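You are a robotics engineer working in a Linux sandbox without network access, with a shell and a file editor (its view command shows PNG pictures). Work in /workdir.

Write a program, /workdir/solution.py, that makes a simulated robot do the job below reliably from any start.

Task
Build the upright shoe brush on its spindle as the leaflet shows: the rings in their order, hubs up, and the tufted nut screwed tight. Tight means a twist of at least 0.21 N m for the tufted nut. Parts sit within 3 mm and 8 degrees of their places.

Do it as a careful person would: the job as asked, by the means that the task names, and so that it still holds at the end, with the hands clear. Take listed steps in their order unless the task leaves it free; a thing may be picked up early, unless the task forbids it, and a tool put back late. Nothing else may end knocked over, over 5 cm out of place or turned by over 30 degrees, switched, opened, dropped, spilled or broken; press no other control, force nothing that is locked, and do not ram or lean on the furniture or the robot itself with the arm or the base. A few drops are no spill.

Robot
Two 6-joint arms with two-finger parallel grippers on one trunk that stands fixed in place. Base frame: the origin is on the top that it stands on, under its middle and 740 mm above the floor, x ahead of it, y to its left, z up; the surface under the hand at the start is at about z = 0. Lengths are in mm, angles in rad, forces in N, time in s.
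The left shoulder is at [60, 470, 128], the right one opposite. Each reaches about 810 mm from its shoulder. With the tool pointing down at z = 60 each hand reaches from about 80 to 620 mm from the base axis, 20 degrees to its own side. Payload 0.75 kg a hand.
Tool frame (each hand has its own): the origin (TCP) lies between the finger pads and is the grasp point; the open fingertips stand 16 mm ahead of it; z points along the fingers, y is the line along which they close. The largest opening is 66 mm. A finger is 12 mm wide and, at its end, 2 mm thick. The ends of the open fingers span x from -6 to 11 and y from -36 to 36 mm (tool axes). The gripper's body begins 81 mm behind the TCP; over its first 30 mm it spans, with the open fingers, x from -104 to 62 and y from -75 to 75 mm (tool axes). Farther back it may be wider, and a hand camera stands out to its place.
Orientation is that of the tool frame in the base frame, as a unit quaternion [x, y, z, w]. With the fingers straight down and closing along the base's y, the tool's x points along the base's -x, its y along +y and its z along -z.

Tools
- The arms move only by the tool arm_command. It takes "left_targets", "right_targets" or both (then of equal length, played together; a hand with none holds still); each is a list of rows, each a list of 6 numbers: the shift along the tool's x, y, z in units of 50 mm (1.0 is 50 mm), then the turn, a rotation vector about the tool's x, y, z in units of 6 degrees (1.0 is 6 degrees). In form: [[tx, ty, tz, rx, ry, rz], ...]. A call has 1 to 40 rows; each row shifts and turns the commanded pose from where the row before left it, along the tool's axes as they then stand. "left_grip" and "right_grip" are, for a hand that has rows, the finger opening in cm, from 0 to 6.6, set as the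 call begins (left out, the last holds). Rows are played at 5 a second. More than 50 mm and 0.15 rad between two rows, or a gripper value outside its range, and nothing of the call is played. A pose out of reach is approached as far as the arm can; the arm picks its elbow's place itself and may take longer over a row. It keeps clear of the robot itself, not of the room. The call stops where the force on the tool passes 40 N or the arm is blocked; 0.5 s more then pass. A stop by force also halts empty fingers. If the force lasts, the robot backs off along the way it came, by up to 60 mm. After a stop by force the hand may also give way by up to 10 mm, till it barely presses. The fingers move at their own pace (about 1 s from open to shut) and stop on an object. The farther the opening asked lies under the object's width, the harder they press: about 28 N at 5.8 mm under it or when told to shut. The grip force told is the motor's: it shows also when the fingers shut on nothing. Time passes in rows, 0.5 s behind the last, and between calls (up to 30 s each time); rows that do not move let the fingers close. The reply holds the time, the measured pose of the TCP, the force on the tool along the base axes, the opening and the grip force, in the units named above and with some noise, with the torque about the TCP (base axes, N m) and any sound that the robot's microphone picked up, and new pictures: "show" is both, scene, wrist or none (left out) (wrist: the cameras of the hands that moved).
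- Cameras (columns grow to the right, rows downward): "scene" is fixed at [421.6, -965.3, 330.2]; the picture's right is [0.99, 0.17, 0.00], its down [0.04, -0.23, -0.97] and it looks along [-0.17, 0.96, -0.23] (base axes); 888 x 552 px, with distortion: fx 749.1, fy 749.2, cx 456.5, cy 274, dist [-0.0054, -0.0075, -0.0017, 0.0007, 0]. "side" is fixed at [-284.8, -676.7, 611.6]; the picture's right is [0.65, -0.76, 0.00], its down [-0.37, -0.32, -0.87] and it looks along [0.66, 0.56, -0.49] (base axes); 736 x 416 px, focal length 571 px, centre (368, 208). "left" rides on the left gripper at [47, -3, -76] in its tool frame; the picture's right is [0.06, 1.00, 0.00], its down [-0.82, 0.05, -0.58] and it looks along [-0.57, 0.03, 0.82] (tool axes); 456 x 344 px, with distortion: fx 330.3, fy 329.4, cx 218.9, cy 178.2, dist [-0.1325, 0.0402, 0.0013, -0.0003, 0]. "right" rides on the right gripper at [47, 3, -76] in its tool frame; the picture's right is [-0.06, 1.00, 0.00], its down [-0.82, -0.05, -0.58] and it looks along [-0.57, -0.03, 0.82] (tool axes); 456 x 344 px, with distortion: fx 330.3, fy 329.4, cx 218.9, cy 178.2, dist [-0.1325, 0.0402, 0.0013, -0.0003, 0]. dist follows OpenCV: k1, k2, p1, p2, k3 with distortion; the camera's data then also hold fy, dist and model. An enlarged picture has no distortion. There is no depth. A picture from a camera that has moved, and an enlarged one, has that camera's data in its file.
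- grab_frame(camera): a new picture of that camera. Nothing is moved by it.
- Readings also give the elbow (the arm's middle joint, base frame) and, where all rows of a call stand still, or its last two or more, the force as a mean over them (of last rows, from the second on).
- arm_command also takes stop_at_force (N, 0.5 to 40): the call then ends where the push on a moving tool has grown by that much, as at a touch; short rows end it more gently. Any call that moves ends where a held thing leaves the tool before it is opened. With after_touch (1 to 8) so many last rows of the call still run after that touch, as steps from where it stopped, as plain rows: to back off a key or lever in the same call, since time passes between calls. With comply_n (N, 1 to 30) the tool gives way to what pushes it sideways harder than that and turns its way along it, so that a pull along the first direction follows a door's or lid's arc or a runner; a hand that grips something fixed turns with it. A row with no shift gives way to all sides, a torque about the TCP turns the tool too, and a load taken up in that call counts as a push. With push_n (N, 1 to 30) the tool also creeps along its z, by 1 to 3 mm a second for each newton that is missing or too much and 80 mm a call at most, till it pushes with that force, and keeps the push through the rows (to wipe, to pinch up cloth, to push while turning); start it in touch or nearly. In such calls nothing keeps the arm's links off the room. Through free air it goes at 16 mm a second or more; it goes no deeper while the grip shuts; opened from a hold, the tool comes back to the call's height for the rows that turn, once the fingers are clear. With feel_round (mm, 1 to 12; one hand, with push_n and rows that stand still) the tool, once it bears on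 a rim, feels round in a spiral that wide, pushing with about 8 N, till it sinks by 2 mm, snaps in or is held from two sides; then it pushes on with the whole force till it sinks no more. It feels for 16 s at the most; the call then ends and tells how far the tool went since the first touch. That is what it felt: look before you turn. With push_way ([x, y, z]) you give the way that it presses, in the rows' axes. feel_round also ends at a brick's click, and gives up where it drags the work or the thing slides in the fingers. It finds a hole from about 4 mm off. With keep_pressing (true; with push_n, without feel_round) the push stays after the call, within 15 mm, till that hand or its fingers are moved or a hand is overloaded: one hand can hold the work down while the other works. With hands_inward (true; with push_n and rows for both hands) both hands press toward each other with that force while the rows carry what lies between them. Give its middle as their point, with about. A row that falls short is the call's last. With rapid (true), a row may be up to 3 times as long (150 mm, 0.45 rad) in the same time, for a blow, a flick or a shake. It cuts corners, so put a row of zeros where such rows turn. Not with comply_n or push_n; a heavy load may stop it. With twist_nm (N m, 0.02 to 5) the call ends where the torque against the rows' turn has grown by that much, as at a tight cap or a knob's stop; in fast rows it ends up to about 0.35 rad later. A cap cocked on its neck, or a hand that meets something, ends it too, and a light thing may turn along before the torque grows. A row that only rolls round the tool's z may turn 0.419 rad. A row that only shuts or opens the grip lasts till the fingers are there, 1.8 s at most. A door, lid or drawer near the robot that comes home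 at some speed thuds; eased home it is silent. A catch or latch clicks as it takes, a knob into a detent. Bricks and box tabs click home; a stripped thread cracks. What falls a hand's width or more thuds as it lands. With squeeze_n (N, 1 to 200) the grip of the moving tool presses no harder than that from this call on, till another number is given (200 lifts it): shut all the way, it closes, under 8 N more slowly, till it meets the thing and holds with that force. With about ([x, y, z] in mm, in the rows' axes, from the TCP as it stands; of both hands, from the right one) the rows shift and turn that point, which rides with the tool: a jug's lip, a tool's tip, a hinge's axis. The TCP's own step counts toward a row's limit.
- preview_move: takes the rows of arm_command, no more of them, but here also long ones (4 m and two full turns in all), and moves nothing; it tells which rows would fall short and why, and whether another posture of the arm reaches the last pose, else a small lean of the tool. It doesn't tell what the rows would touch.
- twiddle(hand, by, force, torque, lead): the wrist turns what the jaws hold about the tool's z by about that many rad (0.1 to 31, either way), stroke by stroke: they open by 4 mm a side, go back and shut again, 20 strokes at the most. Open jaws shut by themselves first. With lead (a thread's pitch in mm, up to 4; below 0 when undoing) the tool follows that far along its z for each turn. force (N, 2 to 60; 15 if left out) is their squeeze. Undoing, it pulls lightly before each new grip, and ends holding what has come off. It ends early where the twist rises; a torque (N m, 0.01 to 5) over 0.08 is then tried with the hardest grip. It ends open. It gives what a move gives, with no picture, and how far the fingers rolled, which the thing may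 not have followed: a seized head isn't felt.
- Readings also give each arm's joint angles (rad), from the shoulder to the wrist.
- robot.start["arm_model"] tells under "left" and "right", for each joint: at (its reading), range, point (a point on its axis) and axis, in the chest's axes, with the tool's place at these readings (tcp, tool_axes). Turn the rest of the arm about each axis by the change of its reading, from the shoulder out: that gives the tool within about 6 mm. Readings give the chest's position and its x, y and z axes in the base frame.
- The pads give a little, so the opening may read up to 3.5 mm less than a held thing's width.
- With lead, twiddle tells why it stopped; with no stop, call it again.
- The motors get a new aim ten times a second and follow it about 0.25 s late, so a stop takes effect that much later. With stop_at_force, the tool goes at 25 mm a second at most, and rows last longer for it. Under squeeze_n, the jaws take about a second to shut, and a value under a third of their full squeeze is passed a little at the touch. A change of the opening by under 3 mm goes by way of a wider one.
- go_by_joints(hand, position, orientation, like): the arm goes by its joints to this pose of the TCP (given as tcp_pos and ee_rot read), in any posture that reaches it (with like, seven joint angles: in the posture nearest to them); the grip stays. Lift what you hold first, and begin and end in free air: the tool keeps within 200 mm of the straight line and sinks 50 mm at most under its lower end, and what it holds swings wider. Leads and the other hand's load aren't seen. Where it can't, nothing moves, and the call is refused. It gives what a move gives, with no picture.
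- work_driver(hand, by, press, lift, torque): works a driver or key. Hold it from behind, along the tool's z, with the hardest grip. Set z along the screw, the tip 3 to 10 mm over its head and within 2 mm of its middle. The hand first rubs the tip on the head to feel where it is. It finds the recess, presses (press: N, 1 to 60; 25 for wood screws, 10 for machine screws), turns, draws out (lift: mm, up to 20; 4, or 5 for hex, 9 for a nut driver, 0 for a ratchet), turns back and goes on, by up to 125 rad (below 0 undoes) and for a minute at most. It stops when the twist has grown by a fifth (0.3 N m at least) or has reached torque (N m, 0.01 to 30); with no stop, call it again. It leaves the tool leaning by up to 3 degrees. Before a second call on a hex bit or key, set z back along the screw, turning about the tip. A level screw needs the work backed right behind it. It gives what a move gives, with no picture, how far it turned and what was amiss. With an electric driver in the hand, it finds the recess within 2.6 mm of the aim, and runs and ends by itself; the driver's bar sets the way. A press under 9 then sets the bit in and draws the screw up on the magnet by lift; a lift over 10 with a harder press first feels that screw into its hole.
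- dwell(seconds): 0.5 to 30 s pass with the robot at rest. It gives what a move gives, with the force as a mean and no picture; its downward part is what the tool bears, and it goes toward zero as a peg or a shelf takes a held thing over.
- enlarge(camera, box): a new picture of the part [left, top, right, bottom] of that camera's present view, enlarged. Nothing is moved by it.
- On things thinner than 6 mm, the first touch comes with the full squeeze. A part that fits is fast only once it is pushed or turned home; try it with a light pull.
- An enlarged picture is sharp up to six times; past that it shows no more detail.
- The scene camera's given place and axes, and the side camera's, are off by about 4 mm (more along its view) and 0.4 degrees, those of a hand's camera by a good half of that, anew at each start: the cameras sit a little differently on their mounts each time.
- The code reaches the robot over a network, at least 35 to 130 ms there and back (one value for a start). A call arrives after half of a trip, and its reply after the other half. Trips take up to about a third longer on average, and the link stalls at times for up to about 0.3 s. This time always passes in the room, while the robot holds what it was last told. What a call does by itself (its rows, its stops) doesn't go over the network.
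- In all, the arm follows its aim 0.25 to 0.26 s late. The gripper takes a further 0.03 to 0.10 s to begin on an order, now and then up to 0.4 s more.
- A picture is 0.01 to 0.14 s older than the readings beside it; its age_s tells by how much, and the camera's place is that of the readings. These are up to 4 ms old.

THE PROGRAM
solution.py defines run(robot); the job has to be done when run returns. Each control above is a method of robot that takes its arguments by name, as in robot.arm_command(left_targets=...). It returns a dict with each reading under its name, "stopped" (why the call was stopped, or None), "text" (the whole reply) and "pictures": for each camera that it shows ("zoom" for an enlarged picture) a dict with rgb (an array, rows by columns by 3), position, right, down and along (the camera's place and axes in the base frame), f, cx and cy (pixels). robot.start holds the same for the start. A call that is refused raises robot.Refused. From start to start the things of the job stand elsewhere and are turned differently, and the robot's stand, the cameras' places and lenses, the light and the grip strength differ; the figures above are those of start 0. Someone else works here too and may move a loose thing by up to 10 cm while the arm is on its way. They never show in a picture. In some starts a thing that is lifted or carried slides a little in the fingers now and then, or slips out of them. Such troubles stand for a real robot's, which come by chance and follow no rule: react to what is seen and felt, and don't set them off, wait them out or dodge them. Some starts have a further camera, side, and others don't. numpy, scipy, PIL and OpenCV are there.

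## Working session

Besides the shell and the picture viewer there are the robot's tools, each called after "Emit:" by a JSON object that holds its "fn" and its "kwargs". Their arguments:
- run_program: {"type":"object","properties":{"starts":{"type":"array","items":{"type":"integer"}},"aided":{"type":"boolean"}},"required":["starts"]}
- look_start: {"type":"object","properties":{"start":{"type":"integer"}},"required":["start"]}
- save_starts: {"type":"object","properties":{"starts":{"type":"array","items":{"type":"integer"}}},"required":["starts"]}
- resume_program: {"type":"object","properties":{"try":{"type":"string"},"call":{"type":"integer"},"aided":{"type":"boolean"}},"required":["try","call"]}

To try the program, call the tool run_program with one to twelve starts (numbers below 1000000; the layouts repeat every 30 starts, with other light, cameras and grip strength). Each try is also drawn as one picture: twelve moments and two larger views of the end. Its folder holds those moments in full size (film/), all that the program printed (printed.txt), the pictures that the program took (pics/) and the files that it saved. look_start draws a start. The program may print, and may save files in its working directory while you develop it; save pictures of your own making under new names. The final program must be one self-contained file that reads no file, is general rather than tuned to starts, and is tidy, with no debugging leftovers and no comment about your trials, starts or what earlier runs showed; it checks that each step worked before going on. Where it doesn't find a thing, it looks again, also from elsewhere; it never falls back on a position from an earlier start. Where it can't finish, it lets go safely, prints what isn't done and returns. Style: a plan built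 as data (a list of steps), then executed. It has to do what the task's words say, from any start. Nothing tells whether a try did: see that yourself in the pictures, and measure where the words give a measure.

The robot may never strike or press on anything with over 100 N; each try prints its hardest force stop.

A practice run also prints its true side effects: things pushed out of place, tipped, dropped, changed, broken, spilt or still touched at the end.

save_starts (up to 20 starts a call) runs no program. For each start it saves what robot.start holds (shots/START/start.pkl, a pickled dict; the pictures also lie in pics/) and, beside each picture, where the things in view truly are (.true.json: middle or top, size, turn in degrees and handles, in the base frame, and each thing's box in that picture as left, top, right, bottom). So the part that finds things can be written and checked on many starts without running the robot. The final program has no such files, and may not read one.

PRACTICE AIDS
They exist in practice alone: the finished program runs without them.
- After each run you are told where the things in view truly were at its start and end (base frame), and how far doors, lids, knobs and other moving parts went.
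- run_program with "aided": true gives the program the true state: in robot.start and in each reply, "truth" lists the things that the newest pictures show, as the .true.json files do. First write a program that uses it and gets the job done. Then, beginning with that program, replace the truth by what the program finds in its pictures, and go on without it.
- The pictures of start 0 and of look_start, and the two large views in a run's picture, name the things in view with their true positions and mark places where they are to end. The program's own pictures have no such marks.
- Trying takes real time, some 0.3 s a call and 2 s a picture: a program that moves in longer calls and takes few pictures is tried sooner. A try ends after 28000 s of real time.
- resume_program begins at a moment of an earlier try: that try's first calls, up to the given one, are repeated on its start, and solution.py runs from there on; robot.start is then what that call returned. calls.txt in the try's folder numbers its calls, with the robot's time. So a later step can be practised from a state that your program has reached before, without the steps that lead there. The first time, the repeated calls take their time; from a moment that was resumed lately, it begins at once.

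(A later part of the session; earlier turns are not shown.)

```bash
cd /workdir; cat src/30_see.py src/40_calib.py src/50_stock.py
```

```text
# ------------------------------------------------- spotting things from afar

FINGER_CORNERS = np.array([[14.6, 33, -2], [8.8, 33, 16.1], [-1.6, 33, 16.4], [-5.3, 33, -5]])   # when open
Sighting = namedtuple("Sighting", "kind arm q local z doubt height_doubt")   # a point of known height
CLOSE = 0.25                              # the doubt of a sighting in an enlarged picture, mm


def sight(view, kind, place, z, doubt, height_doubt=np.inf):
    return Sighting(kind, view.arm, view.q, view.local(place + UP * z), z, doubt, height_doubt)


def tints(rgb):
    """Log of green over red and of green over blue, and brightness, all against the table's."""
    logs = np.log(cv2.GaussianBlur(rgb, (0, 0), 1.0).astype(np.float32) + 6)
    tint = np.dstack([logs[..., 1] - logs[..., 0], logs[..., 1] - logs[..., 2], logs[..., 1]])
    green = (tint[..., 0] > 0.1) & (tint[..., 1] > 0) & (tint[..., 0] + tint[..., 1] > 0.28)
    return tint - (np.median(tint[green], axis=0) if green.mean() > 0.02 else np.float32([0.28, 0.2, 4.8]))


def is_table(tint):
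    return (tint[..., 0] > -0.15) & (tint[..., 1] > -0.22)


def is_blue(tint):
    return (tint[..., 0] > -0.13) & (tint[..., 1] < -0.24)


def unshaded(view, pixels):
    """Tells which pixels lie in the picture and beside the open fingers."""
    free = np.ones(view.rgb.shape[:2], np.float32)
    for side in (-1, 1):
        a, b, c, d = view.pixel(view.tool[0] + (FINGER_CORNERS * [1, side, 1]) @ view.tool[1].T)
        cv2.fillPoly(free, [np.int32([b + unit(a - b) * 500, b, c, c + unit(d - c) * 500])], 0)
    return view.shows(pixels) * view.sample(pixels, cv2.erode(free, np.ones((7, 7))))


def is_bare(view, place, radius):
    """Tells whether a picture shows nothing but table round a place."""
    pixels = view.pixel(place + np.vstack([circle(radius * share, 0, 16) for share in (0.3, 0.65, 1)]))
    return unshaded(view, pixels).min() > 0.99 and is_table(view.sample(pixels, tints(view.rgb))).mean() > 0.95


def plan_grid(middle, half, cell):
    ticks = np.arange(-round(half / cell), round(half / cell) + 1) * cell
    x, y = np.meshgrid(ticks, ticks)
    return middle + np.dstack([x, y, 0 * x])


def name_spot(radius, rim, core):
    """The kind of a round thing, from its size and the tints of its rim and middle."""
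    if radius == SPINDLE.radius:
        return SPINDLE
    if radius == STIFF.radius:
        return SOFT if rim[0] < -0.65 else FIBRE if rim[1] > 0.05 else STIFF if rim[2] < -0.5 else None
    if rim[1] > 0.1:
        return WASHER if radius == WASHER.radius or rim[1] > 0.35 else None
    if rim[0] < -0.45 or rim[2] < -0.55:
        return None
    return NUT if core[2] > rim[2] + 0.03 else COLLAR if radius == COLLAR.radius else None


def spot_things(view, cell=1.5):
    """Finds round things on the green table, in a plan drawn from one picture."""
    plan = plan_grid(view.on_level(view.centre, 13), view.position[2] * 0.85, cell)
    pixels = view.pixel(plan)
    tint, seen = view.sample(pixels, tints(view.rgb)), unshaded(view, pixels)
    blue = is_blue(tint)
    other = ~is_table(tint) & ~blue
    offsets = np.hypot(*np.mgrid[-48:49, -48:49]) * cell

    def share(mask, inner, outer, least=0.75):
        band = np.float32((offsets >= inner) & (offsets < outer))
        hits, visible = (cv2.filter2D(image, -1, band / band.sum(), borderType=cv2.BORDER_CONSTANT)
                         for image in (seen * mask, seen))
        return hits / np.maximum(visible, least)

    radii = [SPINDLE.radius, STIFF.radius, COLLAR.radius, WASHER.radius]
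    scores = np.array([share(blue, 35, 57, 0.5) + share(~blue, 61, 70, 0.5) - 1]
                      + [share(other, r * 0.55, r) + share(~other, r + 2, r + 9) - 1 for r in radii[1:]])
    spots = []
    while scores.max() > 0.65:
        size, row, column = np.unravel_index(scores.argmax(), scores.shape)
        distance = norm(plan - plan[row, column], axis=-1)
        rim = tint[(distance > radii[size] * 0.6) & (distance < radii[size] - 2) & (seen > 0.5)]
        kind = name_spot(radii[size], np.median(rim, axis=0), np.median(tint[distance < 5], axis=0))
        if kind:
            spots.append(sharpen_spot(view, kind, pixels[row, column]))
        scores[:, distance < radii[size] + 12] = 0
    return [spot for spot in spots if spot]


def sharpen_spot(view, kind, pixel):
    """Turns a rough spot into a sighting, if the edges there are those of its kind."""
    guess = at_height(view.on_level(pixel, min(kind.shoulder, 14)), 0)
    step = 1 / view.scale(guess)
    outline = outline_of(kind, view.position - guess)
    if kind.radius == STIFF.radius:
        outline = np.vstack([outline, round_edge(26, 12)])
    if kind is NUT:
        tufts = round_edge(14.3, kind.shoulder)
        outline = np.vstack([outline, tufts[~faces(tufts, view.position - guess)]])
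    yaws = [0] if kind in (SPINDLE, NUT) else [-20, 0, 20]
    fit = fit_outline(view, outline, guess, np.eye(3), plan_grid(0, 7, step), yaws, FLAT)
    if fit.support < 0.3 or not view.shows(view.pixel(fit.place + UP * kind.shoulder), 14):
        return None
    z = kind.shoulder if kind in (SPINDLE, NUT) else kind.height
    return sight(view, kind, fit.place, z, step * (2 if kind in (SPINDLE, NUT) else 0.6))


def map_table(room, views, cell=4.0):
    """Finds the walls and the leaflet from where the table's green ends."""
    plan = plan_grid(np.array([250.0, 0, 0]), 700, cell)
    green = np.zeros(plan.shape[:2], bool)
    for view in views:
        view.update()
        pixels = view.pixel(plan)
        green |= (unshaded(view, pixels) > 0.99) & is_table(view.sample(pixels, tints(view.rgb)))
    xs, ys = plan[0, green.sum(axis=0) > 20, 0], plan[green.sum(axis=1) > 20, 0, 1]
    room.walls, room.edges = np.array([xs.max(), ys.max()]), np.array([xs.min(), ys.min()])
    tries = []
    for angle in range(-25, 16):
        back, left, _ = np.moveaxis(plan_grid(0, 380, cell) @ turn_z(np.radians(angle)), -1, 0)
        inside = (back > 0) & (back < 150) & (left < 0) & (left > -350)
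        border = (back > -30) & (back < 150) & (left < 30) & (left > -350) & ~inside
        score = cv2.filter2D(np.float32(green), -1, border / border.sum() - inside / inside.sum())
        score[(plan[..., 0] > room.walls[0] - 120) | (np.abs(plan[..., 1]) > 400)] = 0
        tries.append((score.max(), angle, plan.reshape(-1, 3)[score.argmax()]))
    score, angle, corner = max(tries)
    if score < 0.7:
        raise Setback("the leaflet was not found")
    room.leaflet = corner, angle


# ------------------------------------------------------- measuring by edges

BORE, SHAFT = 12.6, 12.0                  # across the flats
FLAT = (5, 5, 1e-3, 1e-5, 1e-5, 0.2)      # how far a fit may shift (mm) and turn (rad) an outline
LEVEL = (5, 5, 5, 1e-5, 1e-5, 0.2)
SHIFTED = (5, 5, 5, 1e-5, 1e-5, 1e-5)
ANY_YAW = np.arange(-30, 30, 7.5)
Fit = namedtuple("Fit", "place axes support")


def round_edge(radius, z, count=48):
    """Outlines are rows of a point on an edge and the edge's direction there."""
    return np.hstack([circle(radius, z, count), circle(1, 0, count, 90)])


def flat_edges(across, z, sides=6, count=6):
    middles = round_edge(across / 2, z, sides)
    reach = 0.75 * across / 2 * np.tan(np.pi / sides)
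    return np.vstack([middles + np.pad(middles[:, 3:] * s, ((0, 0), (0, 3)))
                      for s in np.linspace(-reach, reach, count)])


def faces(outline, eye):
    """Tells where the wall that stands on an outline faces a point."""
    return np.sum(np.cross(outline[:, 3:], UP) * (eye - outline[:, :3]), axis=1) > 0


def outline_of(kind, eye):
    """The edges of a thing that show from a point, both in the thing's own frame."""
    if kind is SPINDLE:
        foot = round_edge(kind.radius, 0, 72)
        near = faces(foot, eye)
        return np.vstack([foot[near], round_edge(57.7, kind.shoulder, 72)[~near], round_edge(22.6, SEAT, 36)])
    if kind is not NUT:
        return np.vstack([round_edge(kind.face, kind.height), flat_edges(BORE, kind.height)])
    foot = flat_edges(29, 0, 12, 5)
    return np.vstack([foot[faces(foot, eye)], round_edge(kind.face, kind.height)])


def edge_pixels(view, outline, places, axes):
    """Where an outline falls in a picture, and the direction across its edges there."""
    points = outline[:, :3] @ axes.T
    middle = places.reshape(-1, 3).mean(axis=0) + points
    along = unit(view.pixel(middle + outline[:, 3:] @ axes.T * 0.1) - view.pixel(middle))
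    return view.pixel(places[..., None, :] + points), along[:, ::-1] * [1, -1]


def edge_support(view, outline, places, axes):
    """For each place and point, near 1 where the picture has an edge that runs the same way."""
    pixels, across = edge_pixels(view, outline, places, axes)
    doubled = np.column_stack([across[:, 0] ** 2 - across[:, 1] ** 2, 2 * across[:, 0] * across[:, 1]])
    return np.sum(view.sample(pixels, view.grain) * doubled, axis=-1) * view.shows(pixels)


def edge_offsets(view, pixels, across, reach):
    """How far across each point the nearest strong edge lies, in pixels."""
    ticks = np.arange(-reach - 1, reach + 1.1, 0.5)
    profile = view.sample(pixels[:, None] + across[:, None] * ticks[:, None])
    slope = norm(profile[:, 2:] - profile[:, :-2], axis=-1)
    before, middle, after, ticks = slope[:, :-2], slope[:, 1:-1], slope[:, 2:], ticks[2:-2]
    merit = np.sqrt(middle) * (middle > before) * (middle >= after) * np.exp(-(ticks / reach) ** 2)
    best = np.arange(len(pixels)), merit.argmax(axis=1)
    shift = 0.25 * (after - before)[best] / np.maximum((2 * middle - before - after)[best], 1e-6)
    return np.where(merit[best] > 0, ticks[best[1]] + shift, 99.0)


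def fit_outline(view, outline, place, axes, shifts, yaws, slack):
    """Tries an outline at shifts and yaws from a guess, then draws the best try onto the edges."""
    places = place + np.reshape(shifts, (-1, 3))
    turned = axes @ turn_z(np.radians(yaws))
    scores = np.array([edge_support(view, outline, places, each).mean(axis=1) for each in turned])
    yaw, shift = np.unravel_index(scores.argmax(), scores.shape)
    place, axes, moved = places[shift], turned[yaw], np.zeros(6)
    stiffness = 1 / np.square(slack)
    for reach in (5, 4, 3, 2, 2):
        pixels, across = edge_pixels(view, outline, place, axes)
        offsets = edge_offsets(view, pixels, across, reach)
        trust = np.clip(edge_support(view, outline, place, axes), 0.1 if reach > 3 else 0, 1)
        weights = trust * view.shows(pixels, 4) / (1 + (3 * offsets / reach) ** 2) ** 2
        nudged = [edge_pixels(view, outline, place + d[:3], turn(d[3:]) @ axes)[0] for d in np.eye(6) * 1e-3]
        slopes = np.sum((nudged - pixels) * across, axis=-1) * 1e3
        step = np.linalg.solve(slopes * weights @ slopes.T + np.diag(stiffness),
                               slopes @ (weights * offsets) - stiffness * moved)
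        place, axes, moved = place + step[:3], turn(step[3:]) @ axes, moved + step
    return Fit(place, axes, np.mean(trust * (np.abs(offsets) < 1.2)))


# ------------------------------------------------------------- calibration

USUAL_ERRORS = np.r_[np.radians([0.8, 0.6, 0.7, 2.8, 2, 2.8]), 4, 3, 3, 0.6, 0.6, 0.6, np.radians([0.3] * 3)]


def find_eye(arm, views):
    """Places an arm's camera on its hand by where the open fingertips show."""
    finger = np.vstack([np.hstack([np.linspace(a, b, 12)[2:-2], np.tile(unit(b - a), (8, 1))])
                        for a, b in zip(FINGER_CORNERS, FINGER_CORNERS[1:])])
    outline = np.vstack([finger, finger * [1, -1, 1, 1, -1, 1]])
    shifts = np.array([plan_grid(UP * z, 6, 0.6) for z in range(-12, 13, 2)])
    fits = [(view, fit_outline(view, outline, *view.tool, shifts @ view.axes.T, [0], SHIFTED)) for view in views]
    arm.eye = np.median([(view.position - fit.place) @ fit.axes for view, fit in fits], axis=0)
    for view in views:
        view.update()


def locate(sightings, arms):
    """For each sighting: where its ray meets its level, and how far off that level it seemed."""
    found = np.zeros((len(sightings), 3))
    for arm in arms:
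        own = [i for i, sighting in enumerate(sightings) if sighting.arm is arm]
        if own:
            q, local, z = (np.array([getattr(sightings[i], name) for i in own]) for name in ("q", "local", "z"))
            (position, axes), (shift, spin) = arm.pose(q), arm.camera_in_tool()
            eye, ray = position + axes @ shift, np.einsum("nij,nj->ni", axes @ spin, local)
            found[own] = eye + ray * ((z - eye[:, 2]) / ray[:, 2])[:, None]
            found[own, 2] = eye[:, 2] + ray[:, 2] - z
    return found


def calibrate(arms, groups, tolerances):
    """Adjusts both arms' errors until the sightings within each group agree with one another."""
    sightings = [sighting for group in groups for sighting in group]
    owner = np.repeat(np.arange(len(groups)), [len(group) for group in groups])
    first, second = np.nonzero(np.triu(owner[:, None] == owner, 1))
    doubt, height_doubt = np.array([(s.doubt, s.height_doubt) for s in sightings]).T
    pair_doubt = doubt[first] * doubt[second] * np.sqrt(np.bincount(owner, doubt ** -2)[owner[first]])

    def misfit(errors):
        for arm, own in zip(arms, errors.reshape(2, -1)):
            arm.errors = own
        found = locate(sightings, arms)
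        return np.r_[(found[first] - found[second])[:, :2].T.ravel(), found[:, 2]]

    errors, usual = np.concatenate([arm.errors for arm in arms]), np.tile(USUAL_ERRORS, 2)
    for tolerance in tolerances:
        now = misfit(errors)
        apart = norm(now[:2 * len(first)].reshape(2, -1), axis=0)
        pairs = 1 / pair_doubt / (1 + (apart / (tolerance + 3 * np.hypot(doubt[first], doubt[second]))) ** 2)
        heights = 1 / height_doubt / (1 + (now[2 * len(first):] / (tolerance + 3 * height_doubt)) ** 2)
        weights = np.r_[pairs, pairs, heights] / (1 + tolerance / 4)
        slopes = np.array([misfit(errors + d) - now for d in np.diag(usual) * 1e-3]) * 1e3 * weights
        errors = errors - usual * np.linalg.solve(slopes @ slopes.T + np.eye(len(usual)),
                                                  slopes @ (now * weights) + errors / usual)
    misfit(errors)


# ----------------------------------------------------------- finding things

ANY_HEADING = range(0, 360, 15)
SURVEY = {"left": [(320, 300, 20), (200, 300, 20), (280, 220, 140), (240, 100, 180), (280, 340, 180), (240, 380, 180)],
          "right": [(320, -300, -20), (200, -260, 0), (320, -180, -60), (360, -380, -100), (200, -380, -160),
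                    (40, -180, -140)]}    # x, y and yaw of the hand
TABLE_PATCHES = [np.array([x, y, 0.0]) for x in (-40, 140, 320, 500) for y in (-400, -200, 0, 200, 400)]


def refresh(room):
    """Brings the calibration, and with it the place of each thing, up to date."""
    calibrate(room.arms, [group for group in room.records if group], [1, 0])
    for thing in room.things:
        if thing.sightings:
            close = [sighting for sighting in thing.sightings if sighting.doubt <= CLOSE]
            thing.place = at_height(np.median(locate(close[-1:] or thing.sightings, room.arms), axis=0), 0)


def set_down(room, thing, place):
    """Notes that a thing stands at a place where it has not been seen yet."""
    thing.place, thing.sightings = at_height(place, 0), []
    room.records.append(thing.sightings)
    if thing not in room.things:
        room.things.append(thing)


def take_stock(room, view, sightings):
    """Enters what a picture shows, and strikes out what it shows to be gone."""
    room.things = [thing for thing in room.things if thing is room.spindle or not is_bare(view, thing.place, 14)]
    for sighting, place in zip(sightings, locate(sightings, room.arms) * [1, 1, 0]):
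        large = sighting.kind is SPINDLE
        if room.stack and gap_to_rod(np.linspace(place, view.position, 40), room.spindle.place + UP * SEAT,
                                     room.spindle.place + UP * room.seat(), 30).min() < 0:
            continue
        known = [thing for thing in room.things
                 if (thing.kind is SPINDLE) == large and norm(thing.place - place) < (25 if large else 14)]
        thing = known[0] if known else room.spindle if large and room.spindle else Thing(sighting.kind, place)
        if not known:
            set_down(room, thing, place)
        thing.sightings.append(sighting)
        votes = [each.kind for each in thing.sightings]
        thing.kind = max(votes, key=lambda kind: votes.count(kind) * (2.5 if kind is WASHER else 1))


def look_over(room, place, leans=(26, 45)):
    """Takes stock round a place. Returns the picture, or None if no hand can see there."""
    for arm in room.by_nearness(place):
        stance = room.choose(arm, lambda option: gaze_pose(place, 270, *option), product(ANY_HEADING, leans), least=25)
        if stance:
            room.go(arm, gaze_pose(place, 270, *stance), OPEN)
            view = wide_view(arm)
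            take_stock(room, view, spot_things(view))
            return view
    return None


def of_kind(room, kind):
    """The things of a kind on the table, the best attested first."""
    return sorted((thing for thing in room.things if thing.kind is kind), key=lambda thing: -len(thing.sightings))


def search_order(room):
    """Places and leans from which to look over the table, from where a thing was last missed."""
    patches = sorted(TABLE_PATCHES + [room.missed_at], key=lambda patch: norm(patch - room.missed_at))
    return [(patch, leans) for leans, patch in product([(26, 45), (50, 5)], patches)]


def search(room, kind, count=1):
    """Looks over the table until so many upright things of a kind are known."""
    for look in search_order(room):
        if len(of_kind(room, kind)) >= count:
            return of_kind(room, kind)
        look_over(room, *look)
    raise Setback("no %s was found on the table" % kind.name)


def survey(room):
    """Looks over the whole table with both hands, which also calibrates the arms."""
    for arm in room.arms:
        if arm.pose()[0][2] < 340:
            arm.play([arm.q + np.array([0, -0.3, 0, 0, 0.15, 0]) * share for share in (0.33, 0.66, 1)])
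    rounds = {arm: [arm.need(np.array([x, y, 320.0]), tool_axes(yaw, 15)) for x, y, yaw in SURVEY[arm.side]]
              for arm in room.arms}
    for arm in room.arms:
        room.travel(arm, rounds[arm][0], OPEN)
    views = []
    for arm in room.arms:
        for q in rounds[arm]:
            room.travel(arm, q)
            views.append(wide_view(arm))
        find_eye(arm, [view for view in views if view.arm is arm])
    spots = [spot_things(view) for view in views]
    sightings = sum(spots, [])
    if len(sightings) < 8:
        raise Setback("too little of the brush is to be seen")
    kinds = dict.fromkeys(sighting.kind for sighting in sightings)
    calibrate(room.arms, [[each for each in sightings if each.kind is kind] for kind in kinds],
              [60, 50, 40, 30, 20, 12, 8, 4, 2, 1, 0])
    map_table(room, views)
    for view, found in zip(views, spots):
        take_stock(room, view, found)
    refresh(room)
    room.spindle, *mistaken = search(room, SPINDLE)
    room.things = [thing for thing in room.things if thing not in mistaken]
    for kind in dict.fromkeys(PARTS):
        search(room, kind, PARTS.count(kind))
```

```bash
cd /workdir; cat src/60_handle.py src/65_fallen.py
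```

```text
# ------------------------------------------------- picking up, putting down

HOVER = 45.0                              # over a grasp, from where a part is looked at
OVERHEAD = 28                             # the lean that puts the camera over the fingertips


def ajar(kind):
    return kind.width + 19


def missed(room, thing, message):
    """Strikes out a part, so that it will be looked for. Returns the setback to raise."""
    room.things = [other for other in room.things if other is not thing]
    room.missed_at = thing.place
    return Setback(message)


def choose_grasp(room, arm, thing, *leans):
    """A yaw and the first of the leans at which the fingers meet two flats of a thing, or None."""
    yaws = ANY_HEADING if thing.yaw is None else thing.yaw + 90 + np.arange(0, 360, 30 if thing.kind is NUT else 60)
    for lean in leans:
        yaw = room.choose(arm, lambda yaw: grasp_pose(thing, yaw, lean), yaws, (0, 20, HOVER), ajar(thing.kind), [thing])
        if yaw is not None:
            return yaw, lean
    return None


def inspect_part(room, arm, thing, grasp):
    """Measures a part's place and yaw from over a grasp."""
    kind = thing.kind
    room.go(arm, raised(grasp_pose(thing, *grasp), HOVER), ajar(kind))
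    view = close_view(arm, thing.place + UP * kind.shoulder, 33)
    fit = fit_outline(view, outline_of(kind, view.position - thing.place), thing.place, np.eye(3),
                      plan_grid(0, 10, 2 / view.scale(thing.place)), ANY_YAW / (2 if kind is NUT else 1), LEVEL)
    if fit.support < 0.33 or thing not in room.things:
        raise missed(room, thing, "the %s is not where it was seen" % kind.name)
    thing.yaw = heading(fit.axes[:, 0])
    thing.sightings.append(sight(view, kind, fit.place, kind.height, CLOSE, 1.0))
    refresh(room)


def pick(room, arm, thing, grasp):
    kind = thing.kind
    inspect_part(room, arm, thing, grasp)
    askew = wrap(thing.yaw + 90 - grasp[0], 30 if kind is NUT else 60)
    if abs(askew) > 6 and kind is not NUT:
        raise Setback("the %s is not turned as it was seen" % kind.name)
    pose = grasp_pose(thing, grasp[0] + np.clip(askew, -6, 6), grasp[1])
    arm.settle(*raised(pose, 12), within=0.8, tries=3)
    arm.step(*pose)
    arm.grip(0)
    if abs(arm.opening - kind.width) > 3:
        raise missed(room, thing, "the fingers shut to %.1f mm on the %s" % (arm.opening, kind.name))
    position, axes = arm.pose()
    thing.hold = (thing.place - position) @ axes * [1, 0, 1], pose[1].T @ turn_z(np.radians(thing.yaw))
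    room.things.remove(thing)
    arm.load = thing
    arm.glide(*raised(pose, HOVER))
    look_at_load(room, arm)
    if (arm.point(PINCH) - arm.point(thing.hold[0]))[2] > kind.pinch + 4.5:
        raise Setback("the %s has slid in the fingers" % kind.name)


def feel_load(room, arm):
    kind = arm.load.kind
    if arm.opening < kind.width - 4:
        room.missed_at, arm.load = at_height(arm.point(PINCH), 0), None
        raise Setback("the %s slipped out of the fingers" % kind.name)


def look_at_load(room, arm):
    """Measures how a part sits between the fingers. Returns the picture."""
    feel_load(room, arm)
    thing, kind = arm.load, arm.load.kind
    view = close_view(arm, arm.point(thing.hold[0]), 34 if kind is NUT else 30)
    position, tool = view.tool
    foot, axes = position + tool @ thing.hold[0], tool @ thing.hold[1]
    shifts = [plan_grid(UP * z, 6, 2 / view.scale(foot)) for z in (-6, -3, 0, 3)]
    fit = fit_outline(view, outline_of(kind, (view.position - foot) @ axes), foot, axes, shifts, (-7, 0, 7), LEVEL)
    if fit.support < 0.3:
        raise Setback("the %s is not to be made out between the fingers" % kind.name)
    thing.hold = (fit.place - position) @ tool, tool.T @ fit.axes
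    return view


def free_spots(room, kind, near, takers, keep_off=()):
    """Some roomy spots, the best first, at which each taker (an arm and a lean) can get at a part."""
    spots = plan_grid(np.array([360.0, 0, 0]), 400, 20).reshape(-1, 3)
    gaps = [room.fixtures(spots + UP * 10) - 30, spots[:, 0]]
    gaps += [norm(spots - place, axis=1) - 100 for place in keep_off]
    gaps += [norm(spots - thing.place, axis=1) - thing.kind.radius - 20 * (thing is room.spindle)
             for thing in room.things]
    gaps = np.min(gaps, axis=0)
    stretch = sum(np.maximum(np.abs(norm((spots - arm.shoulder)[:, :2], axis=1) - 400 - lean) - 110 - lean, 0)
                  for arm, lean in takers)
    order = np.argsort(stretch + 0.1 * norm(spots - near, axis=1) - 2 * np.minimum(gaps, 80))

    def suits(spot):
        return all(choose_grasp(room, arm, Thing(kind, spot + unit(spot - arm.shoulder) * 10, yaw), lean)
                   for (arm, lean), yaw in product(takers, (0, 20, 40)))

    return list(islice(filter(suits, spots[order[gaps[order] > 42]][:150]), 6))


def put_down(room, arm, spots):
    """Stands the held part on the first of these spots that proves free."""
    thing = arm.load
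    for spot in spots:
        yaw = room.choose(arm, partial(carry_pose, thing, spot), ANY_HEADING, (0, HOVER), ajar(thing.kind))
        if yaw is None:
            continue
        room.go(arm, raised(carry_pose(thing, spot, yaw), HOVER))
        look_at_load(room, arm)
        pose = carry_pose(thing, spot, yaw)
        if arm.glide(*raised(pose, 4))[2] < 5:
            arm.glide(*raised(pose, -1.5), pace=3)
            feel_load(room, arm)
            set_down(room, thing, arm.point(thing.hold[0]))
            thing.yaw, arm.load = yaw, None
            arm.grip(ajar(thing.kind))
        arm.glide(*raised(pose, HOVER))
        if not arm.load:
            return
    raise Setback("there is no room to put the %s down" % thing.kind.name)


def move_part(room, thing, receiver, keep_off=()):
    """Moves a part to a free spot at which an arm can take it."""
    kind, leans = thing.kind, (0, 10, 50, OVERHEAD) if thing.kind is NUT else (OVERHEAD, 40, 14, 0)
    for arm in room.by_nearness(thing.place):
        grasp = choose_grasp(room, arm, thing, *leans)
        if grasp and thing.yaw is None:
            inspect_part(room, arm, thing, grasp)
            grasp = choose_grasp(room, arm, thing, *leans)
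        if grasp:
            spots = partial(free_spots, room, kind, thing.place, [(arm, grasp[1]), (receiver, kind.lean)], keep_off)
            for spot in spots()[:1]:
                look_over(room, spot)
                pick(room, arm, thing, grasp)
                return put_down(room, arm, spots())
    raise Setback("no hand can pass the %s on" % kind.name)


# --------------------------------------------------- parts that have fallen

SPOKES = circle(1, 0, 20)[:, :2]


def strangeness(room, view, known):
    """A picture that is 1 where something unknown shows, -1 on table and base, 0 where it can't tell."""
    tint = tints(view.rgb)
    pixels = np.dstack(np.meshgrid(*map(np.arange, view.rgb.shape[1::-1])))
    rays = np.array([view.on_level(pixels[2::4, 2::4], z) for z in np.arange(0, min(view.position[2], 270), 7.5)])
    gaps = [room.fixtures(rays[::2]) - 4] + [gap_to_post(rays[::4], arm.shoulder, 75, 170) for arm in room.arms]
    gaps += [np.min(rays[:1, ..., :2] - room.edges, axis=-1) - 12]
    gaps += [thing.gap(rays[3:] if thing is room.spindle else rays[:5]) for thing in known]
    free = cv2.resize(np.uint8(np.min([gap.min(axis=0) for gap in gaps], axis=0) > 4), view.rgb.shape[1::-1])
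    ground = is_table(tint) | is_blue(tint)
    strange = cv2.morphologyEx(free & ~ground & (unshaded(view, pixels) > 0.5), cv2.MORPH_CLOSE, np.ones((3, 3)))
    return np.where(strange, 1, -np.float32(ground))


def strays(room, view, known):
    """The places where a picture shows something unknown of about a part's size."""
    mask = cv2.morphologyEx(np.uint8(strangeness(room, view, known) > 0), cv2.MORPH_OPEN, np.ones((5, 5)))
    _, _, stats, middles = cv2.connectedComponentsWithStats(mask)
    places = view.on_level(middles[1:], 15)
    return [place for place, area in zip(places, stats[1:, cv2.CC_STAT_AREA])
            if 150 < area / view.scale(place) ** 2 < 3600 and norm(place - view.position) < 600]


def is_plain_disc(kind):
    """Collar and washer are alike on both sides, and of bright metal."""
    return kind.face == kind.radius


def rims_of(kind, middle, axis):
    """Rings of points on a part, from its underside to its top, given the middle of its wide half."""
    bore, neck = (0.1, kind.radius - 1) if kind is NUT else (7, kind.face)
    profile = [(bore, 0), (kind.radius - 0.4, 0), (kind.radius - 0.4, kind.shoulder)]
    profile += [] if is_plain_disc(kind) else [(neck, kind.shoulder), (kind.face, kind.height)]
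    radii, heights = np.transpose(profile + [(bore, kind.height)])[..., None, None]
    across = toward(heading(axis) + 90)
    spokes = SPOKES @ [across, np.cross(axis, across)]
    return middle + radii * spokes + (heights - kind.shoulder / 2) * axis


def shadow_of(view, kind, rims):
    """The pixels that a part covers, but for those where it mirrors the table."""
    ahead = np.roll(rims, -1, axis=1)
    facets = np.stack([rims[:-1], ahead[:-1], ahead[1:], rims[1:]], axis=2)
    normals, ray = unit(np.cross(ahead[:-1] - rims[:-1], rims[1:] - rims[:-1])), unit(rims[0, 0] - view.position)
    slant = normals @ ray
    shown = (slant < 0) & ((ray[2] > 2 * slant * normals[..., 2]) | (not is_plain_disc(kind)))
    shadow = np.zeros(view.rgb.shape[:2], np.uint8)
    for band, mine in zip(np.int32(np.clip(view.pixel(facets), -999, 999) * 16), shown):
        cv2.fillPoly(shadow, list(band[mine]), 1, shift=4)
    return shadow


def fit_shadows(kind, views, masks, place, levels):
    """The middle and axis at which a part, resting on one of the levels, best covers what is strange."""
    def resting(x, level):
        axis = turn_z(x[2] / 25) @ turn_y(x[3] / 25) @ UP
        return at_height(x, level - rims_of(kind, 0, axis)[..., 2].min()), axis

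    def misfit(x, level):
        rims = rims_of(kind, *resting(x, level))
        shadows = [shadow_of(view, kind, rims) for view in views]
        cover = sum(cv2.mean(mask, shadow)[0] * cv2.countNonZero(shadow) for mask, shadow in zip(masks, shadows))
        return -cover * (1 - 0.08 * abs(np.sin(2 * x[3] / 25)))   # most things lie flat or on their edge

    def descend(x, level, steps):
        simplex = np.vstack([x, x + 6 * np.eye(4)])
        found = minimize(misfit, x, level, "Nelder-Mead", options=dict(initial_simplex=simplex, maxfev=steps))
        return found.fun, tuple(found.x), level

    seeds = [(0, 0), (0, 180)] + list(product(range(0, 360, 60), (35, 90, 145)))
    tries = sorted(descend(np.r_[place[:2], np.radians(seed) * 25], level, 70) for seed, level in product(seeds, levels))
    return resting(*min(descend(np.array(x), level, 200) for _, x, level in tries[:5])[1:])


def examine(room, kind, place, known):
    """Looks at something from several sides. Its middle and axis if it is a part of this kind, else None."""
    views = []
    for side, arm in product((0, 120, 240), room.by_nearness(place)):
        stances = [(side + off + 180 * (lean > 26), lean) for off in (-30, -15, 0, 15, 30) for lean in (-8, 0, 50, 60)]
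        stance = room.choose(arm, lambda option: gaze_pose(place, 120, *option), stances, least=20)
        if stance and all(abs(wrap(heading(view.position - place) - side)) > 50 for view in views):
            room.go(arm, gaze_pose(place, 120, *stance), OPEN)
            views.append(wide_view(arm))
    if not views:
        return None
    masks = [strangeness(room, view, known) for view in views]
    on_base = norm((place - room.spindle.place)[:2]) < SPINDLE.radius + 10
    middle, axis = fit_shadows(kind, views, masks, place, [0, SPINDLE.shoulder][:1 + on_base])
    shadows = [shadow_of(view, kind, rims_of(kind, middle, axis)) for view in views]
    inside, near = np.array(shadows) > 0, np.array([cv2.dilate(shadow, np.ones((21, 21))) for shadow in shadows]) > 0
    strange, ground = np.greater(masks, 0), np.less(masks, 0)
    match = np.sum(inside & strange) / max(np.sum(near & strange | inside & ground), 0.5 * inside.sum(), 1)
    trace("shadow", kind, middle, axis, match, views, shadows, masks)
    if match < 0.7:
        return None
    tint = np.median(np.array([tints(view.rgb) for view in views])[inside & strange], axis=0)
    return (middle, axis) if kind.radius < STIFF.radius or name_spot(kind.radius, tint, tint) is kind else None


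def righting_lean(axes, axis):
    """The lean of the hand at which an axis, gripped with these tool axes, would point up."""
    return np.degrees(np.arctan2(axis @ axes[:, 0], -axis @ axes[:, 2]))


def choose_righting_grasp(room, kind, middle, axis):
    """An arm, a pose across the part from which it is best turned upright, and the end to go up."""
    ends = [axis, -axis] if is_plain_disc(kind) else [axis]
    yaws = ANY_HEADING if abs(axis[2]) > 0.98 else heading(axis) + np.array([0, 180])
    options = []
    for end, yaw, lean in product(ends, yaws, range(-50, 46, 5)):
        axes = tool_axes(yaw, lean)
        point = middle + 3 * axes[:, 2] - axis * (kind.shoulder / 2 - min(kind.shoulder / 2, 8))
        needed = righting_lean(axes, end)
        options.append((int(max(-needed - 30, 2 * (needed - 35), 0) // 15), end,
                        pinch_pose(at_height(point, max(point[2], 7)), yaw, lean)))
    for rank, arm in product(range(10), room.by_nearness(middle)):
        best = room.choose(arm, lambda option: option[2], [each for each in options if each[0] == rank], (0, 30, 60))
        if best:
            return arm, best[2], best[1]
    raise Setback("the fallen %s lies where no hand can take it" % kind.name)


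def stand_up(room, kind, middle, axis):
    """Takes a fallen part across its width, turns it top up as far as the hand can, and lays it down."""
    arm, pose, end = choose_righting_grasp(room, kind, middle, axis)
    thing = Thing(kind, at_height(middle, 0))
    thing.bulges.append((kind.radius + 3, rims_of(kind, middle, axis)[..., 2].max()))
    room.things.append(thing)
    try:
        room.go(arm, raised(pose, 60), OPEN)
    finally:
        room.things.remove(thing)
    arm.settle(*raised(pose, 35), within=0.8)
    arm.step(*raised(pose, 17))
    arm.step(*pose)
    arm.grip(0)
    arm.glide(*raised(pose, 60))
    needed = righting_lean(pose[1], end)
    lean = np.clip(needed, np.clip(needed + 35, -78, -45), 45)
    held = (rims_of(kind, middle, axis).reshape(-1, 3) - pose[0]) @ pose[1]
    upward = tool_axes(0, lean)[2]
    height = max(2 - np.min((held - PINCH) @ upward), 6 - np.min((BODY_BALLS[:, :3] - PINCH) @ upward - BODY_BALLS[:, 3]))
    for spot in free_spots(room, kind, middle, [(arm, kind.lean)]):
        pose_for = partial(pinch_pose, spot + UP * height, lean=lean)
        yaw = room.choose(arm, pose_for, ANY_HEADING, (0, 35, 70), least=10)
        if yaw is not None and arm.opening > kind.radius:
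            room.go(arm, raised(pose_for(yaw), 70))
            arm.glide(*raised(pose_for(yaw), 12))
            arm.settle(*raised(pose_for(yaw), 12), within=1.5, tries=2)
            arm.step(*pose_for(yaw))
            pose = pose_for(yaw)
            break
    else:
        arm.glide(*pose)
    arm.grip(OPEN)
    arm.glide(*raised(pose, 70))
    return at_height(arm.point(PINCH), 0)


def recover(room, kind):
    """Looks for a part that has been moved or has fallen, until it stands upright on the table."""
    left, before = PARTS[len(room.stack):], of_kind(room, kind)
    looks, turns, passed = search_order(room), 0, []
    while looks and turns < 5:
        view = look_over(room, *looks.pop(0))
        room.things = [room.spindle] + before + [thing for other in dict.fromkeys(left) if other is not kind
                                                 for thing in of_kind(room, other)[:left.count(other)]]
        for place in sorted(strays(room, view, room.things) if view else [], key=lambda p: norm(p - room.missed_at)):
            lie = sum(norm(place - each) < 25 for each in passed) < 2 and examine(room, kind, place, room.things)
            if not lie:
                passed.append(place)
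                continue
            middle, axis = lie
            if (abs(axis[2]) if is_plain_disc(kind) else axis[2]) > 0.98 and middle[2] < kind.shoulder / 2 + 6:
                return set_down(room, Thing(kind, middle), middle)
            room.missed_at = stand_up(room, kind, middle, axis)
            looks, turns = search_order(room), turns + 1
            break
    raise Setback("no %s was found standing on the table" % kind.name)


def fetch(room, kind, arms):
    """Takes a part into one of these hands, by way of the other hand if need be. Returns the arm."""
    while len(of_kind(room, kind)) < PARTS[len(room.stack):].count(kind):
        recover(room, kind)
    thing = of_kind(room, kind)[0]
    for _ in range(3):
        for arm in (arm for arm in room.by_nearness(thing.place) if arm in arms):
            grasp = choose_grasp(room, arm, thing, kind.lean)
            if grasp and thing.yaw is None:
                inspect_part(room, arm, thing, grasp)
                grasp = choose_grasp(room, arm, thing, kind.lean)
            if grasp:
                pick(room, arm, thing, grasp)
                return arm
        move_part(room, thing, arms[0])
    raise Setback("the %s cannot be brought to the spindle" % kind.name)
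```

```bash
cd /workdir; cat src/70_spindle.py src/80_nut.py src/90_plan.py
```

```text
# -------------------------------------------------------------- the spindle

TIP, HEXAGON_TOP = SPINDLE.height, 179.5
TIP_EDGE = round_edge(SPINDLE.face, TIP, 36)
LOWEST_PINCH = 115.0                      # below it the spindle's tip would meet an overhead camera
UPRIGHT_REACH = 512.0                     # from a shoulder, for fingers straight down over the tip
LOWEST_RING = SPINDLE._replace(width=51.0, pinch=47.0, past=0.0, lean=55)   # as a handle


def view_base(room, arm):
    """Looks at the spindle from a new side. Returns the picture and the fit of its base."""
    place = room.spindle.place
    pose = partial(gaze_pose, place + UP * 120, 165, lean=48)
    yaw = room.choose(arm, pose, [yaw for yaw in ANY_HEADING if norm(pose(yaw)[0] - arm.pose()[0]) > 40], least=15)
    if yaw is None:
        raise Setback("the %s hand cannot look at the spindle" % arm.side)
    room.go(arm, pose(yaw), OPEN)
    view = close_view(arm, place + UP * (100 if room.turned else 75), 80)
    outline = outline_of(SPINDLE, view.position - place)
    return view, fit_outline(view, outline, place, np.eye(3), plan_grid(0, 24, 1), [0], FLAT)


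def view_from_aside(room, arm):
    """Measures where the spindle stands, and returns the picture."""
    spindle = room.spindle
    view, base = view_base(room, arm)
    tip = fit_outline(view, TIP_EDGE, base.place, np.eye(3), plan_grid(0, 6, 0.3), [0], FLAT)
    if base.support < 0.2 or tip.support < 0.45:
        look_over(room, spindle.place)
        raise Setback("the spindle is not where it was seen")
    set_down(room, spindle, tip.place)
    spindle.sightings += [sight(view, SPINDLE, base.place, SPINDLE.shoulder, 0.6 if base.support > 0.7 else 3),
                          sight(view, SPINDLE, tip.place, TIP, CLOSE)]
    return view


def view_from_above(room, arm):
    """Measures the spindle's tip, and the yaw of its hexagon."""
    spindle = room.spindle
    point = spindle.place + UP * (TIP + 32)
    yaw = room.choose(arm, lambda yaw: pinch_pose(point, yaw, OVERHEAD), ANY_HEADING)
    if yaw is None:
        raise Setback("the %s hand cannot get over the spindle" % arm.side)
    room.go(arm, pinch_pose(point, yaw, OVERHEAD))
    view = close_view(arm, spindle.place + UP * TIP, 17)
    hexagon = flat_edges(BORE, room.seat()) if room.seat() > HEXAGON_TOP else flat_edges(SHAFT, HEXAGON_TOP)
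    outline = np.vstack([TIP_EDGE, hexagon])
    fit = fit_outline(view, outline, spindle.place, np.eye(3), plan_grid(0, 7, 0.2), np.arange(-30, 30, 6), FLAT)
    if fit.support < 0.33:
        raise Setback("the spindle's tip is not to be made out")
    spindle.yaw = heading(fit.axes[:, 0])
    spindle.sightings.append(sight(view, SPINDLE, fit.place, TIP, CLOSE))
    refresh(room)


def plan_slide(room, arm):
    """The goal to which the spindle is best slid toward an arm, and the parts in its way."""
    start, parts = room.spindle.place, [thing for thing in room.things if thing is not room.spindle]
    plans = []
    for angle in np.arange(-8, 8.1, 0.5):
        goal = at_height(arm.shoulder + toward(heading(start - arm.shoulder) + angle) * (UPRIGHT_REACH - 10), 0)
        blocking = [part for part in parts if gap_to_rod(part.place, start + unit(goal - start) * 10, goal,
                                                         SPINDLE.radius + part.kind.radius) < 10]
        cramped = max(150 - room.fixtures(goal + UP * 100), 0)
        plans.append((80 * len(blocking) + norm(goal - start) + cramped, angle, goal, blocking))
    return min(plans)[2:]


def slide_spindle(room, arm, goal):
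    """Takes the spindle low down, by its shaft or its lowest ring, and slides it over the table."""
    spindle = room.spindle
    handle = Thing(SPINDLE if len(room.stack) < 2 else LOWEST_RING, spindle.place)
    pose_for, opening = partial(grasp_pose, handle, lean=handle.kind.lean), min(handle.kind.width + 32, OPEN)
    way = unit(goal - spindle.place)
    yaws = sorted(spindle.yaw + 90 + np.arange(0, 360, 60), key=lambda yaw: abs(toward(yaw) @ way))
    options = (room.choose(arm, pose_for, yaws[:count], (0, 90, 180), opening, [spindle], 8) for count in (2, 4, 6))
    yaw = next((yaw for yaw in options if yaw is not None), None)
    if yaw is None:
        raise Setback("the spindle cannot be taken")
    position, axes = pose = pose_for(yaw)
    room.go(arm, raised(pose, 180), opening)
    arm.settle(*raised(pose, 175), within=1.5, tries=2)
    arm.glide(*raised(pose, 10), pace=15)
    arm.settle(*pose, within=1.0)
    arm.grip(0)
    if abs(arm.opening - handle.kind.width) < 6:
        end = position + goal - spindle.place
        lag = -arm.glide(end, axes, pace=3) @ way
        arm.glide(end + way * np.clip(lag, 0, 15), axes, pace=3)
        position = at_height(arm.pose()[0], position[2])
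        arm.glide(position, axes, pace=3)
    arm.grip(opening)
    set_down(room, spindle, spindle.place + position - pose[0])
    arm.glide(position + UP * 180, axes, pace=15)


def within_upright_reach(room):
    arm = room.by_nearness(room.spindle.place)[0]
    return norm((room.spindle.place - arm.shoulder - arm.errors[6:9])[:2]) < UPRIGHT_REACH + 6 * bool(room.stack)


def ready_spindle(room):
    """Measures the spindle, and slides it nearer if no hand could turn the nut on it."""
    for _ in range(5):
        arm = room.by_nearness(room.spindle.place)[0]
        view_from_aside(room, arm)
        view_from_above(room, arm)
        if within_upright_reach(room):
            return
        goal, blocking = plan_slide(room, arm)
        for part in blocking:
            move_part(room, part, arm, np.linspace(room.spindle.place, goal, 4))
        if not blocking:
            slide_spindle(room, arm, goal)
    raise Setback("the spindle is out of reach for the nut")


def lowest_foot(room, kind):
    """How far down the shaft the hand can take a part."""
    return max(room.seat() + 0.5, 0 if kind.lean > 40 else LOWEST_PINCH - kind.pinch)


def threading_yaw(room, arm, kind, pose_for):
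    """The best yaw for a part that matches the shaft's, or None if the arm has none."""
    depth = TIP + 30 - lowest_foot(room, kind)
    return room.choose(arm, partial(pose_for, room.spindle.place + UP * (TIP + 30)),
                       room.spindle.yaw + np.arange(0, 360, 60), (0, -depth / 2, -depth), ajar(kind), [room.spindle])


def find_tip(room, view):
    """Where the spindle stands, by its tip in a picture that also shows the held part."""
    fit = fit_outline(view, TIP_EDGE, room.spindle.place, np.eye(3), plan_grid(0, 5, 0.15), [0], FLAT)
    if fit.support < 0.35:
        raise Setback("the spindle's tip does not show under the %s" % view.arm.load.kind.name)
    return fit.place


def let_down(room, arm):
    """Takes the held part over the tip, sights the tip through its bore and lets it down the shaft."""
    thing, kind, place = arm.load, arm.load.kind, room.spindle.place
    yaw = threading_yaw(room, arm, kind, partial(carry_pose, thing))
    if yaw is None:
        raise Setback("the %s cannot be turned to match the shaft" % kind.name)

    def pose(z, twist=0):
        return carry_pose(thing, place + UP * z, yaw + twist)

    def held_up(z, twist=0):
        short = arm.step(*pose(z, twist))[2]
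        stuck = short > 5 and short - arm.step(*pose(z - 6, twist))[2] < -4
        feel_load(room, arm)
        return stuck

    room.go(arm, pose(TIP + 30))
    feel_load(room, arm)
    slant = arm.point(arm.eye) - arm.point(thing.hold[0]) - UP * kind.height / 2
    place = place + at_height(slant, 0) * (20 + kind.height / 2) / slant[2]
    arm.settle(*pose(TIP + 20), within=1.2, tries=2)
    place = find_tip(room, look_at_load(room, arm))
    arm.settle(*pose(TIP + 8))
    if held_up(TIP - 10):
        raise Setback("the %s caught on the spindle's tip" % kind.name)
    entered, low = max(HEXAGON_TOP - 9, room.seat() - 2), lowest_foot(room, kind)
    if all(held_up(entered, twist) for twist in (0, 4, -4, 8, -8)):
        raise Setback("the %s does not go onto the hexagon" % kind.name)
    find_tip(room, look_at_load(room, arm))
    for z in np.linspace(entered, low, int(np.ceil((entered - low) / 18)) + 1)[1:]:
        if held_up(z):
            raise Setback("the %s sticks on the shaft" % kind.name)
    arm.load = None
    arm.grip(ajar(kind))
    arm.glide(*pose(TIP + 32 - kind.pinch), pace=15)


def is_seated(room, kind):
    """Looks whether a part of this kind lies on top of the stack."""
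    view = view_from_aside(room, room.by_nearness(room.spindle.place)[0])
    seat, top = room.spindle.place + UP * room.seat(), UP * kind.height
    leeway = 2.6 + 0.028 * (TIP - room.seat() - kind.height)
    shifts = [plan_grid(UP * z, leeway / 4, 0.3) for z in np.arange(-8, 8.1, 0.5)]
    fit = fit_outline(view, round_edge(kind.face, kind.height), seat, np.eye(3), shifts, [0], FLAT)
    heights = np.arange(-12, 12, 0.1)
    height = heights[norm(view.pixel(seat + top + UP * heights[:, None]) - view.pixel(fit.place + top), axis=1).argmin()]
    trace("seat", kind.name, fit.support, height)
    if fit.support < 0.38 or abs(height) > leeway:
        return False
    room.spindle.sightings.insert(0, sight(view, SPINDLE, fit.place - UP * room.seat(), room.seat() + kind.height, 0.4))
    return True


def put_on(room, kind):
    """Gets a part onto the stack, and sees that it is there."""
    if not (room.unsure and is_seated(room, kind)):
        if room.unsure or not within_upright_reach(room):
            ready_spindle(room)
        arms = [arm for arm in room.by_nearness(room.spindle.place) if threading_yaw(
            room, arm, kind, lambda foot, yaw: pinch_pose(foot + UP * (kind.pinch + 12), yaw + 90, kind.lean)) is not None]
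        if not arms:
            raise Setback("no hand reaches over the spindle")
        let_down(room, fetch(room, kind, arms))
    if not is_seated(room, kind):
        raise Setback("the %s does not show in its place" % kind.name)
    if kind is not WASHER:
        view_from_above(room, room.by_nearness(room.spindle.place)[0])
    room.spindle.bulges.append((kind.radius, room.seat() + kind.shoulder))
    room.stack.append(kind)


# ------------------------------------------------------------------ the nut

PITCH, NUT_ON_TIP = 1.25, 196.5           # the thread's lead, and the nut's foot before the first turn
STROKE = 330.0                            # degrees: eleven of the nut's twelve flats
TIGHT, AIMED_TWIST = 0.23, 0.3            # N m: what counts, with some to spare, and what is enough


def stroke_pose(arm, foot):
    """The pose in which the fingers lie round an upright nut, with the wrist wound back."""
    nut = Thing(NUT, foot)
    yaw = heading(foot - arm.shoulder) + 180
    q = arm.need(*grasp_pose(nut, yaw, 0))
    return grasp_pose(nut, yaw + STROKE / 2 + arm.sign * np.degrees(q[5]), 0)


def drawn_back(pose, back, up):
    return pose[0] - pose[1][:, 0] * back + UP * up, pose[1]


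def stroke_left(arm):
    return STROKE / 2 - arm.sign * np.degrees(arm.q[5])


def thread_left(room):
    """The degrees that the nut has yet to turn until it meets the washer."""
    return (NUT_ON_TIP - room.seat()) / PITCH * 360 - room.turned


def nut_foot(room):
    return at_height(room.spindle.place, room.seat() + max(thread_left(room), 0) / 360 * PITCH)


def turn_nut(room, arm, degrees, **options):
    before = stroke_left(arm)
    arm.roll(min(degrees, before), **options)
    room.turned += before - stroke_left(arm)


def release_nut(room, arm):
    """Opens, winds the wrist back, and measures where the nut and the washer under it stand."""
    arm.grip(ajar(NUT))
    arm.roll(stroke_left(arm) - STROKE)
    foot = nut_foot(room)
    view = close_view(arm, foot + UP * 8, 32)
    rims = np.vstack([round_edge(WASHER.radius, room.seat() - foot[2] - depth, 72) for depth in (0, WASHER.height)])
    eye = view.position - foot
    outline = np.vstack([outline_of(NUT, eye), rims[faces(rims, eye / 1.5)]])
    fit = fit_outline(view, outline, foot, np.eye(3), plan_grid(0, 12, 0.35), [0], (5, 5, 0.3, 1e-5, 1e-5, 1e-5))
    if fit.support < 0.28:
        raise Setback("the tufted nut does not show on the spindle")
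    set_down(room, room.spindle, fit.place)


def take_nut(room, arm):
    """Takes the nut anew by two flats, on the wrist's axis and well over the washer."""
    flats = heading(arm.pose()[1][:, 0])
    release_nut(room, arm)
    foot = nut_foot(room) + UP * 3
    yaw = heading(stroke_pose(arm, foot)[1][:, 0])
    pose = grasp_pose(Thing(NUT, foot), yaw + wrap(flats - yaw + 11, 30) - 11, 0)
    arm.settle(*pose, within=0.6)
    arm.ease(*pose)
    arm.grip(0)
    if not holds_nut(room, arm):
        raise Setback("the fingers do not sit well on the tufted nut")


def holds_nut(room, arm):
    return abs(arm.opening - NUT.width) < 2 and arm.point(PINCH)[2] > room.seat() + 5.5 and not arm.stopped


def start_nut(room):
    """Fetches the nut, sets it on the tip and gives it its first turn."""
    room.turned = 0.0
    if room.unsure or not within_upright_reach(room):
        ready_spindle(room)
    arm = fetch(room, NUT, room.by_nearness(room.spindle.place)[:1])
    pose = stroke_pose(arm, room.spindle.place + UP * NUT_ON_TIP)
    room.go(arm, drawn_back(pose, 70, 35))
    arm.glide(*drawn_back(pose, 24, 14))
    foot = find_tip(room, look_at_load(room, arm)) + UP * NUT_ON_TIP
    pose = foot - pose[1] @ arm.load.hold[0], pose[1]
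    arm.settle(*raised(pose, 9), within=0.5, tries=5)
    if arm.step(*raised(pose, -2.5))[2] > 6:
        raise Setback("the tufted nut caught on the spindle's tip")
    feel_load(room, arm)
    turn_nut(room, arm, STROKE, twist_nm=0.2)
    room.free_twists, arm.load = [arm.twist], None


def return_to_nut(room):
    """Brings the open fingers back round the nut, or starts it anew if it is not on the spindle."""
    arm = room.by_nearness(room.spindle.place)[0]
    view, base = view_base(room, arm)
    if fit_outline(view, TIP_EDGE, base.place, np.eye(3), plan_grid(0, 6, 0.3), [0], FLAT).support > 0.55:
        return start_nut(room)
    if base.support < 0.2:
        look_over(room, room.spindle.place)
        raise Setback("the spindle is not where it was seen")
    set_down(room, room.spindle, base.place)
    pose = stroke_pose(arm, nut_foot(room) + UP * 6)
    room.go(arm, drawn_back(pose, 70, 35))
    arm.glide(*pose)


def tighten_nut(room):
    """Runs the nut down stroke by stroke, then tightens it by small steps, feeling the twist."""
    if room.unsure:
        return_to_nut(room)
    arm = room.by_nearness(room.spindle.place)[0]
    twists, most, limit = [0.0] * 3, 0.0, min(thread_left(room), 0) - 3 * STROKE
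    while most < AIMED_TWIST and np.sum(np.greater(twists, 0.15)) < 12 and thread_left(room) > limit:
        if stroke_left(arm) < 3 or not holds_nut(room, arm):
            take_nut(room, arm)
        if thread_left(room) > 200:
            turn_nut(room, arm, thread_left(room) - 180, twist_nm=0.2)
        else:
            turn_nut(room, arm, 3 if max(twists[-2:]) > 0.08 else 10)
        twists.append(arm.twist - np.median(room.free_twists))
        most = max(most, np.mean(twists[-3:]))
        if twists[-1] < 0.1:
            room.free_twists.append(arm.twist)
        trace("twist", room.turned, twists[-1], np.median(room.free_twists), arm.opening)
    clear_of_washer = arm.point(PINCH)[2] > room.seat() + 4.5
    release_nut(room, arm)
    arm.glide(*drawn_back(arm.pose(), 70, 35))
    if thread_left(room) > 120 or not clear_of_washer:
        raise Setback("something binds before the tufted nut is down")
    if most < TIGHT:
        raise Setback("the tufted nut took a twist of only %.2f N m" % most)
    print("the tufted nut took a twist of %.2f N m after %.1f turns" % (most, room.turned / 360))


# ----------------------------------------------------------------- the plan

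PARTS = [COLLAR, STIFF, FIBRE, STIFF, SOFT, FIBRE, SOFT, WASHER, NUT]   # the leaflet's order
Step = namedtuple("Step", "name work tries")
PLAN = [Step("find the parts", survey, 2),
        Step("make the spindle ready", ready_spindle, 4),
        *(Step("put on the " + kind.name, partial(put_on, kind=kind), 8) for kind in PARTS[:-1]),
        Step("start the tufted nut", start_nut, 8),
        Step("screw the tufted nut tight", tighten_nut, 4)]


def let_go(room):
    """Frees both hands: each rises clear, and puts down what it holds."""
    for arm in room.arms:
        if arm.load and arm.opening < arm.load.kind.width - 4:
            room.missed_at, arm.load = at_height(arm.point(PINCH), 0), None
        if not arm.load and arm.opening < 40:
            arm.grip(50)
        point = arm.point(PINCH)
        at_spindle = room.spindle and norm((point - room.spindle.place)[:2]) < 45
        rise = (TIP + (45 if arm.load else 32) if at_spindle else 65) - point[2]
        if rise > 5:
            arm.glide(*raised(arm.pose(), rise))
        if arm.load:
            feel_load(room, arm)
            put_down(room, arm, free_spots(room, arm.load.kind, point, [(arm, arm.load.kind.lean)]))


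def carry_out(room, step):
    """Tries a step until it has worked. Each step checks its own result and raises Setback if need be."""
    for attempt in range(step.tries):
        try:
            room.unsure = attempt > 0
            if room.unsure:
                let_go(room)
            step.work(room)
            return True
        except (Setback, room.robot.Refused) as setback:
            print("%s: %s" % (step.name, setback))
    return False


def run(robot):
    room = Room(robot)
    for number, step in enumerate(PLAN):
        if not carry_out(room, step):
            print("not done: " + "; ".join(step.name for step in PLAN[number:]))
            break
    try:
        let_go(room)
        for arm in room.arms:
            room.park(arm)
    except (Setback, robot.Refused) as setback:
        print("clearing the hands: %s" % setback)
```

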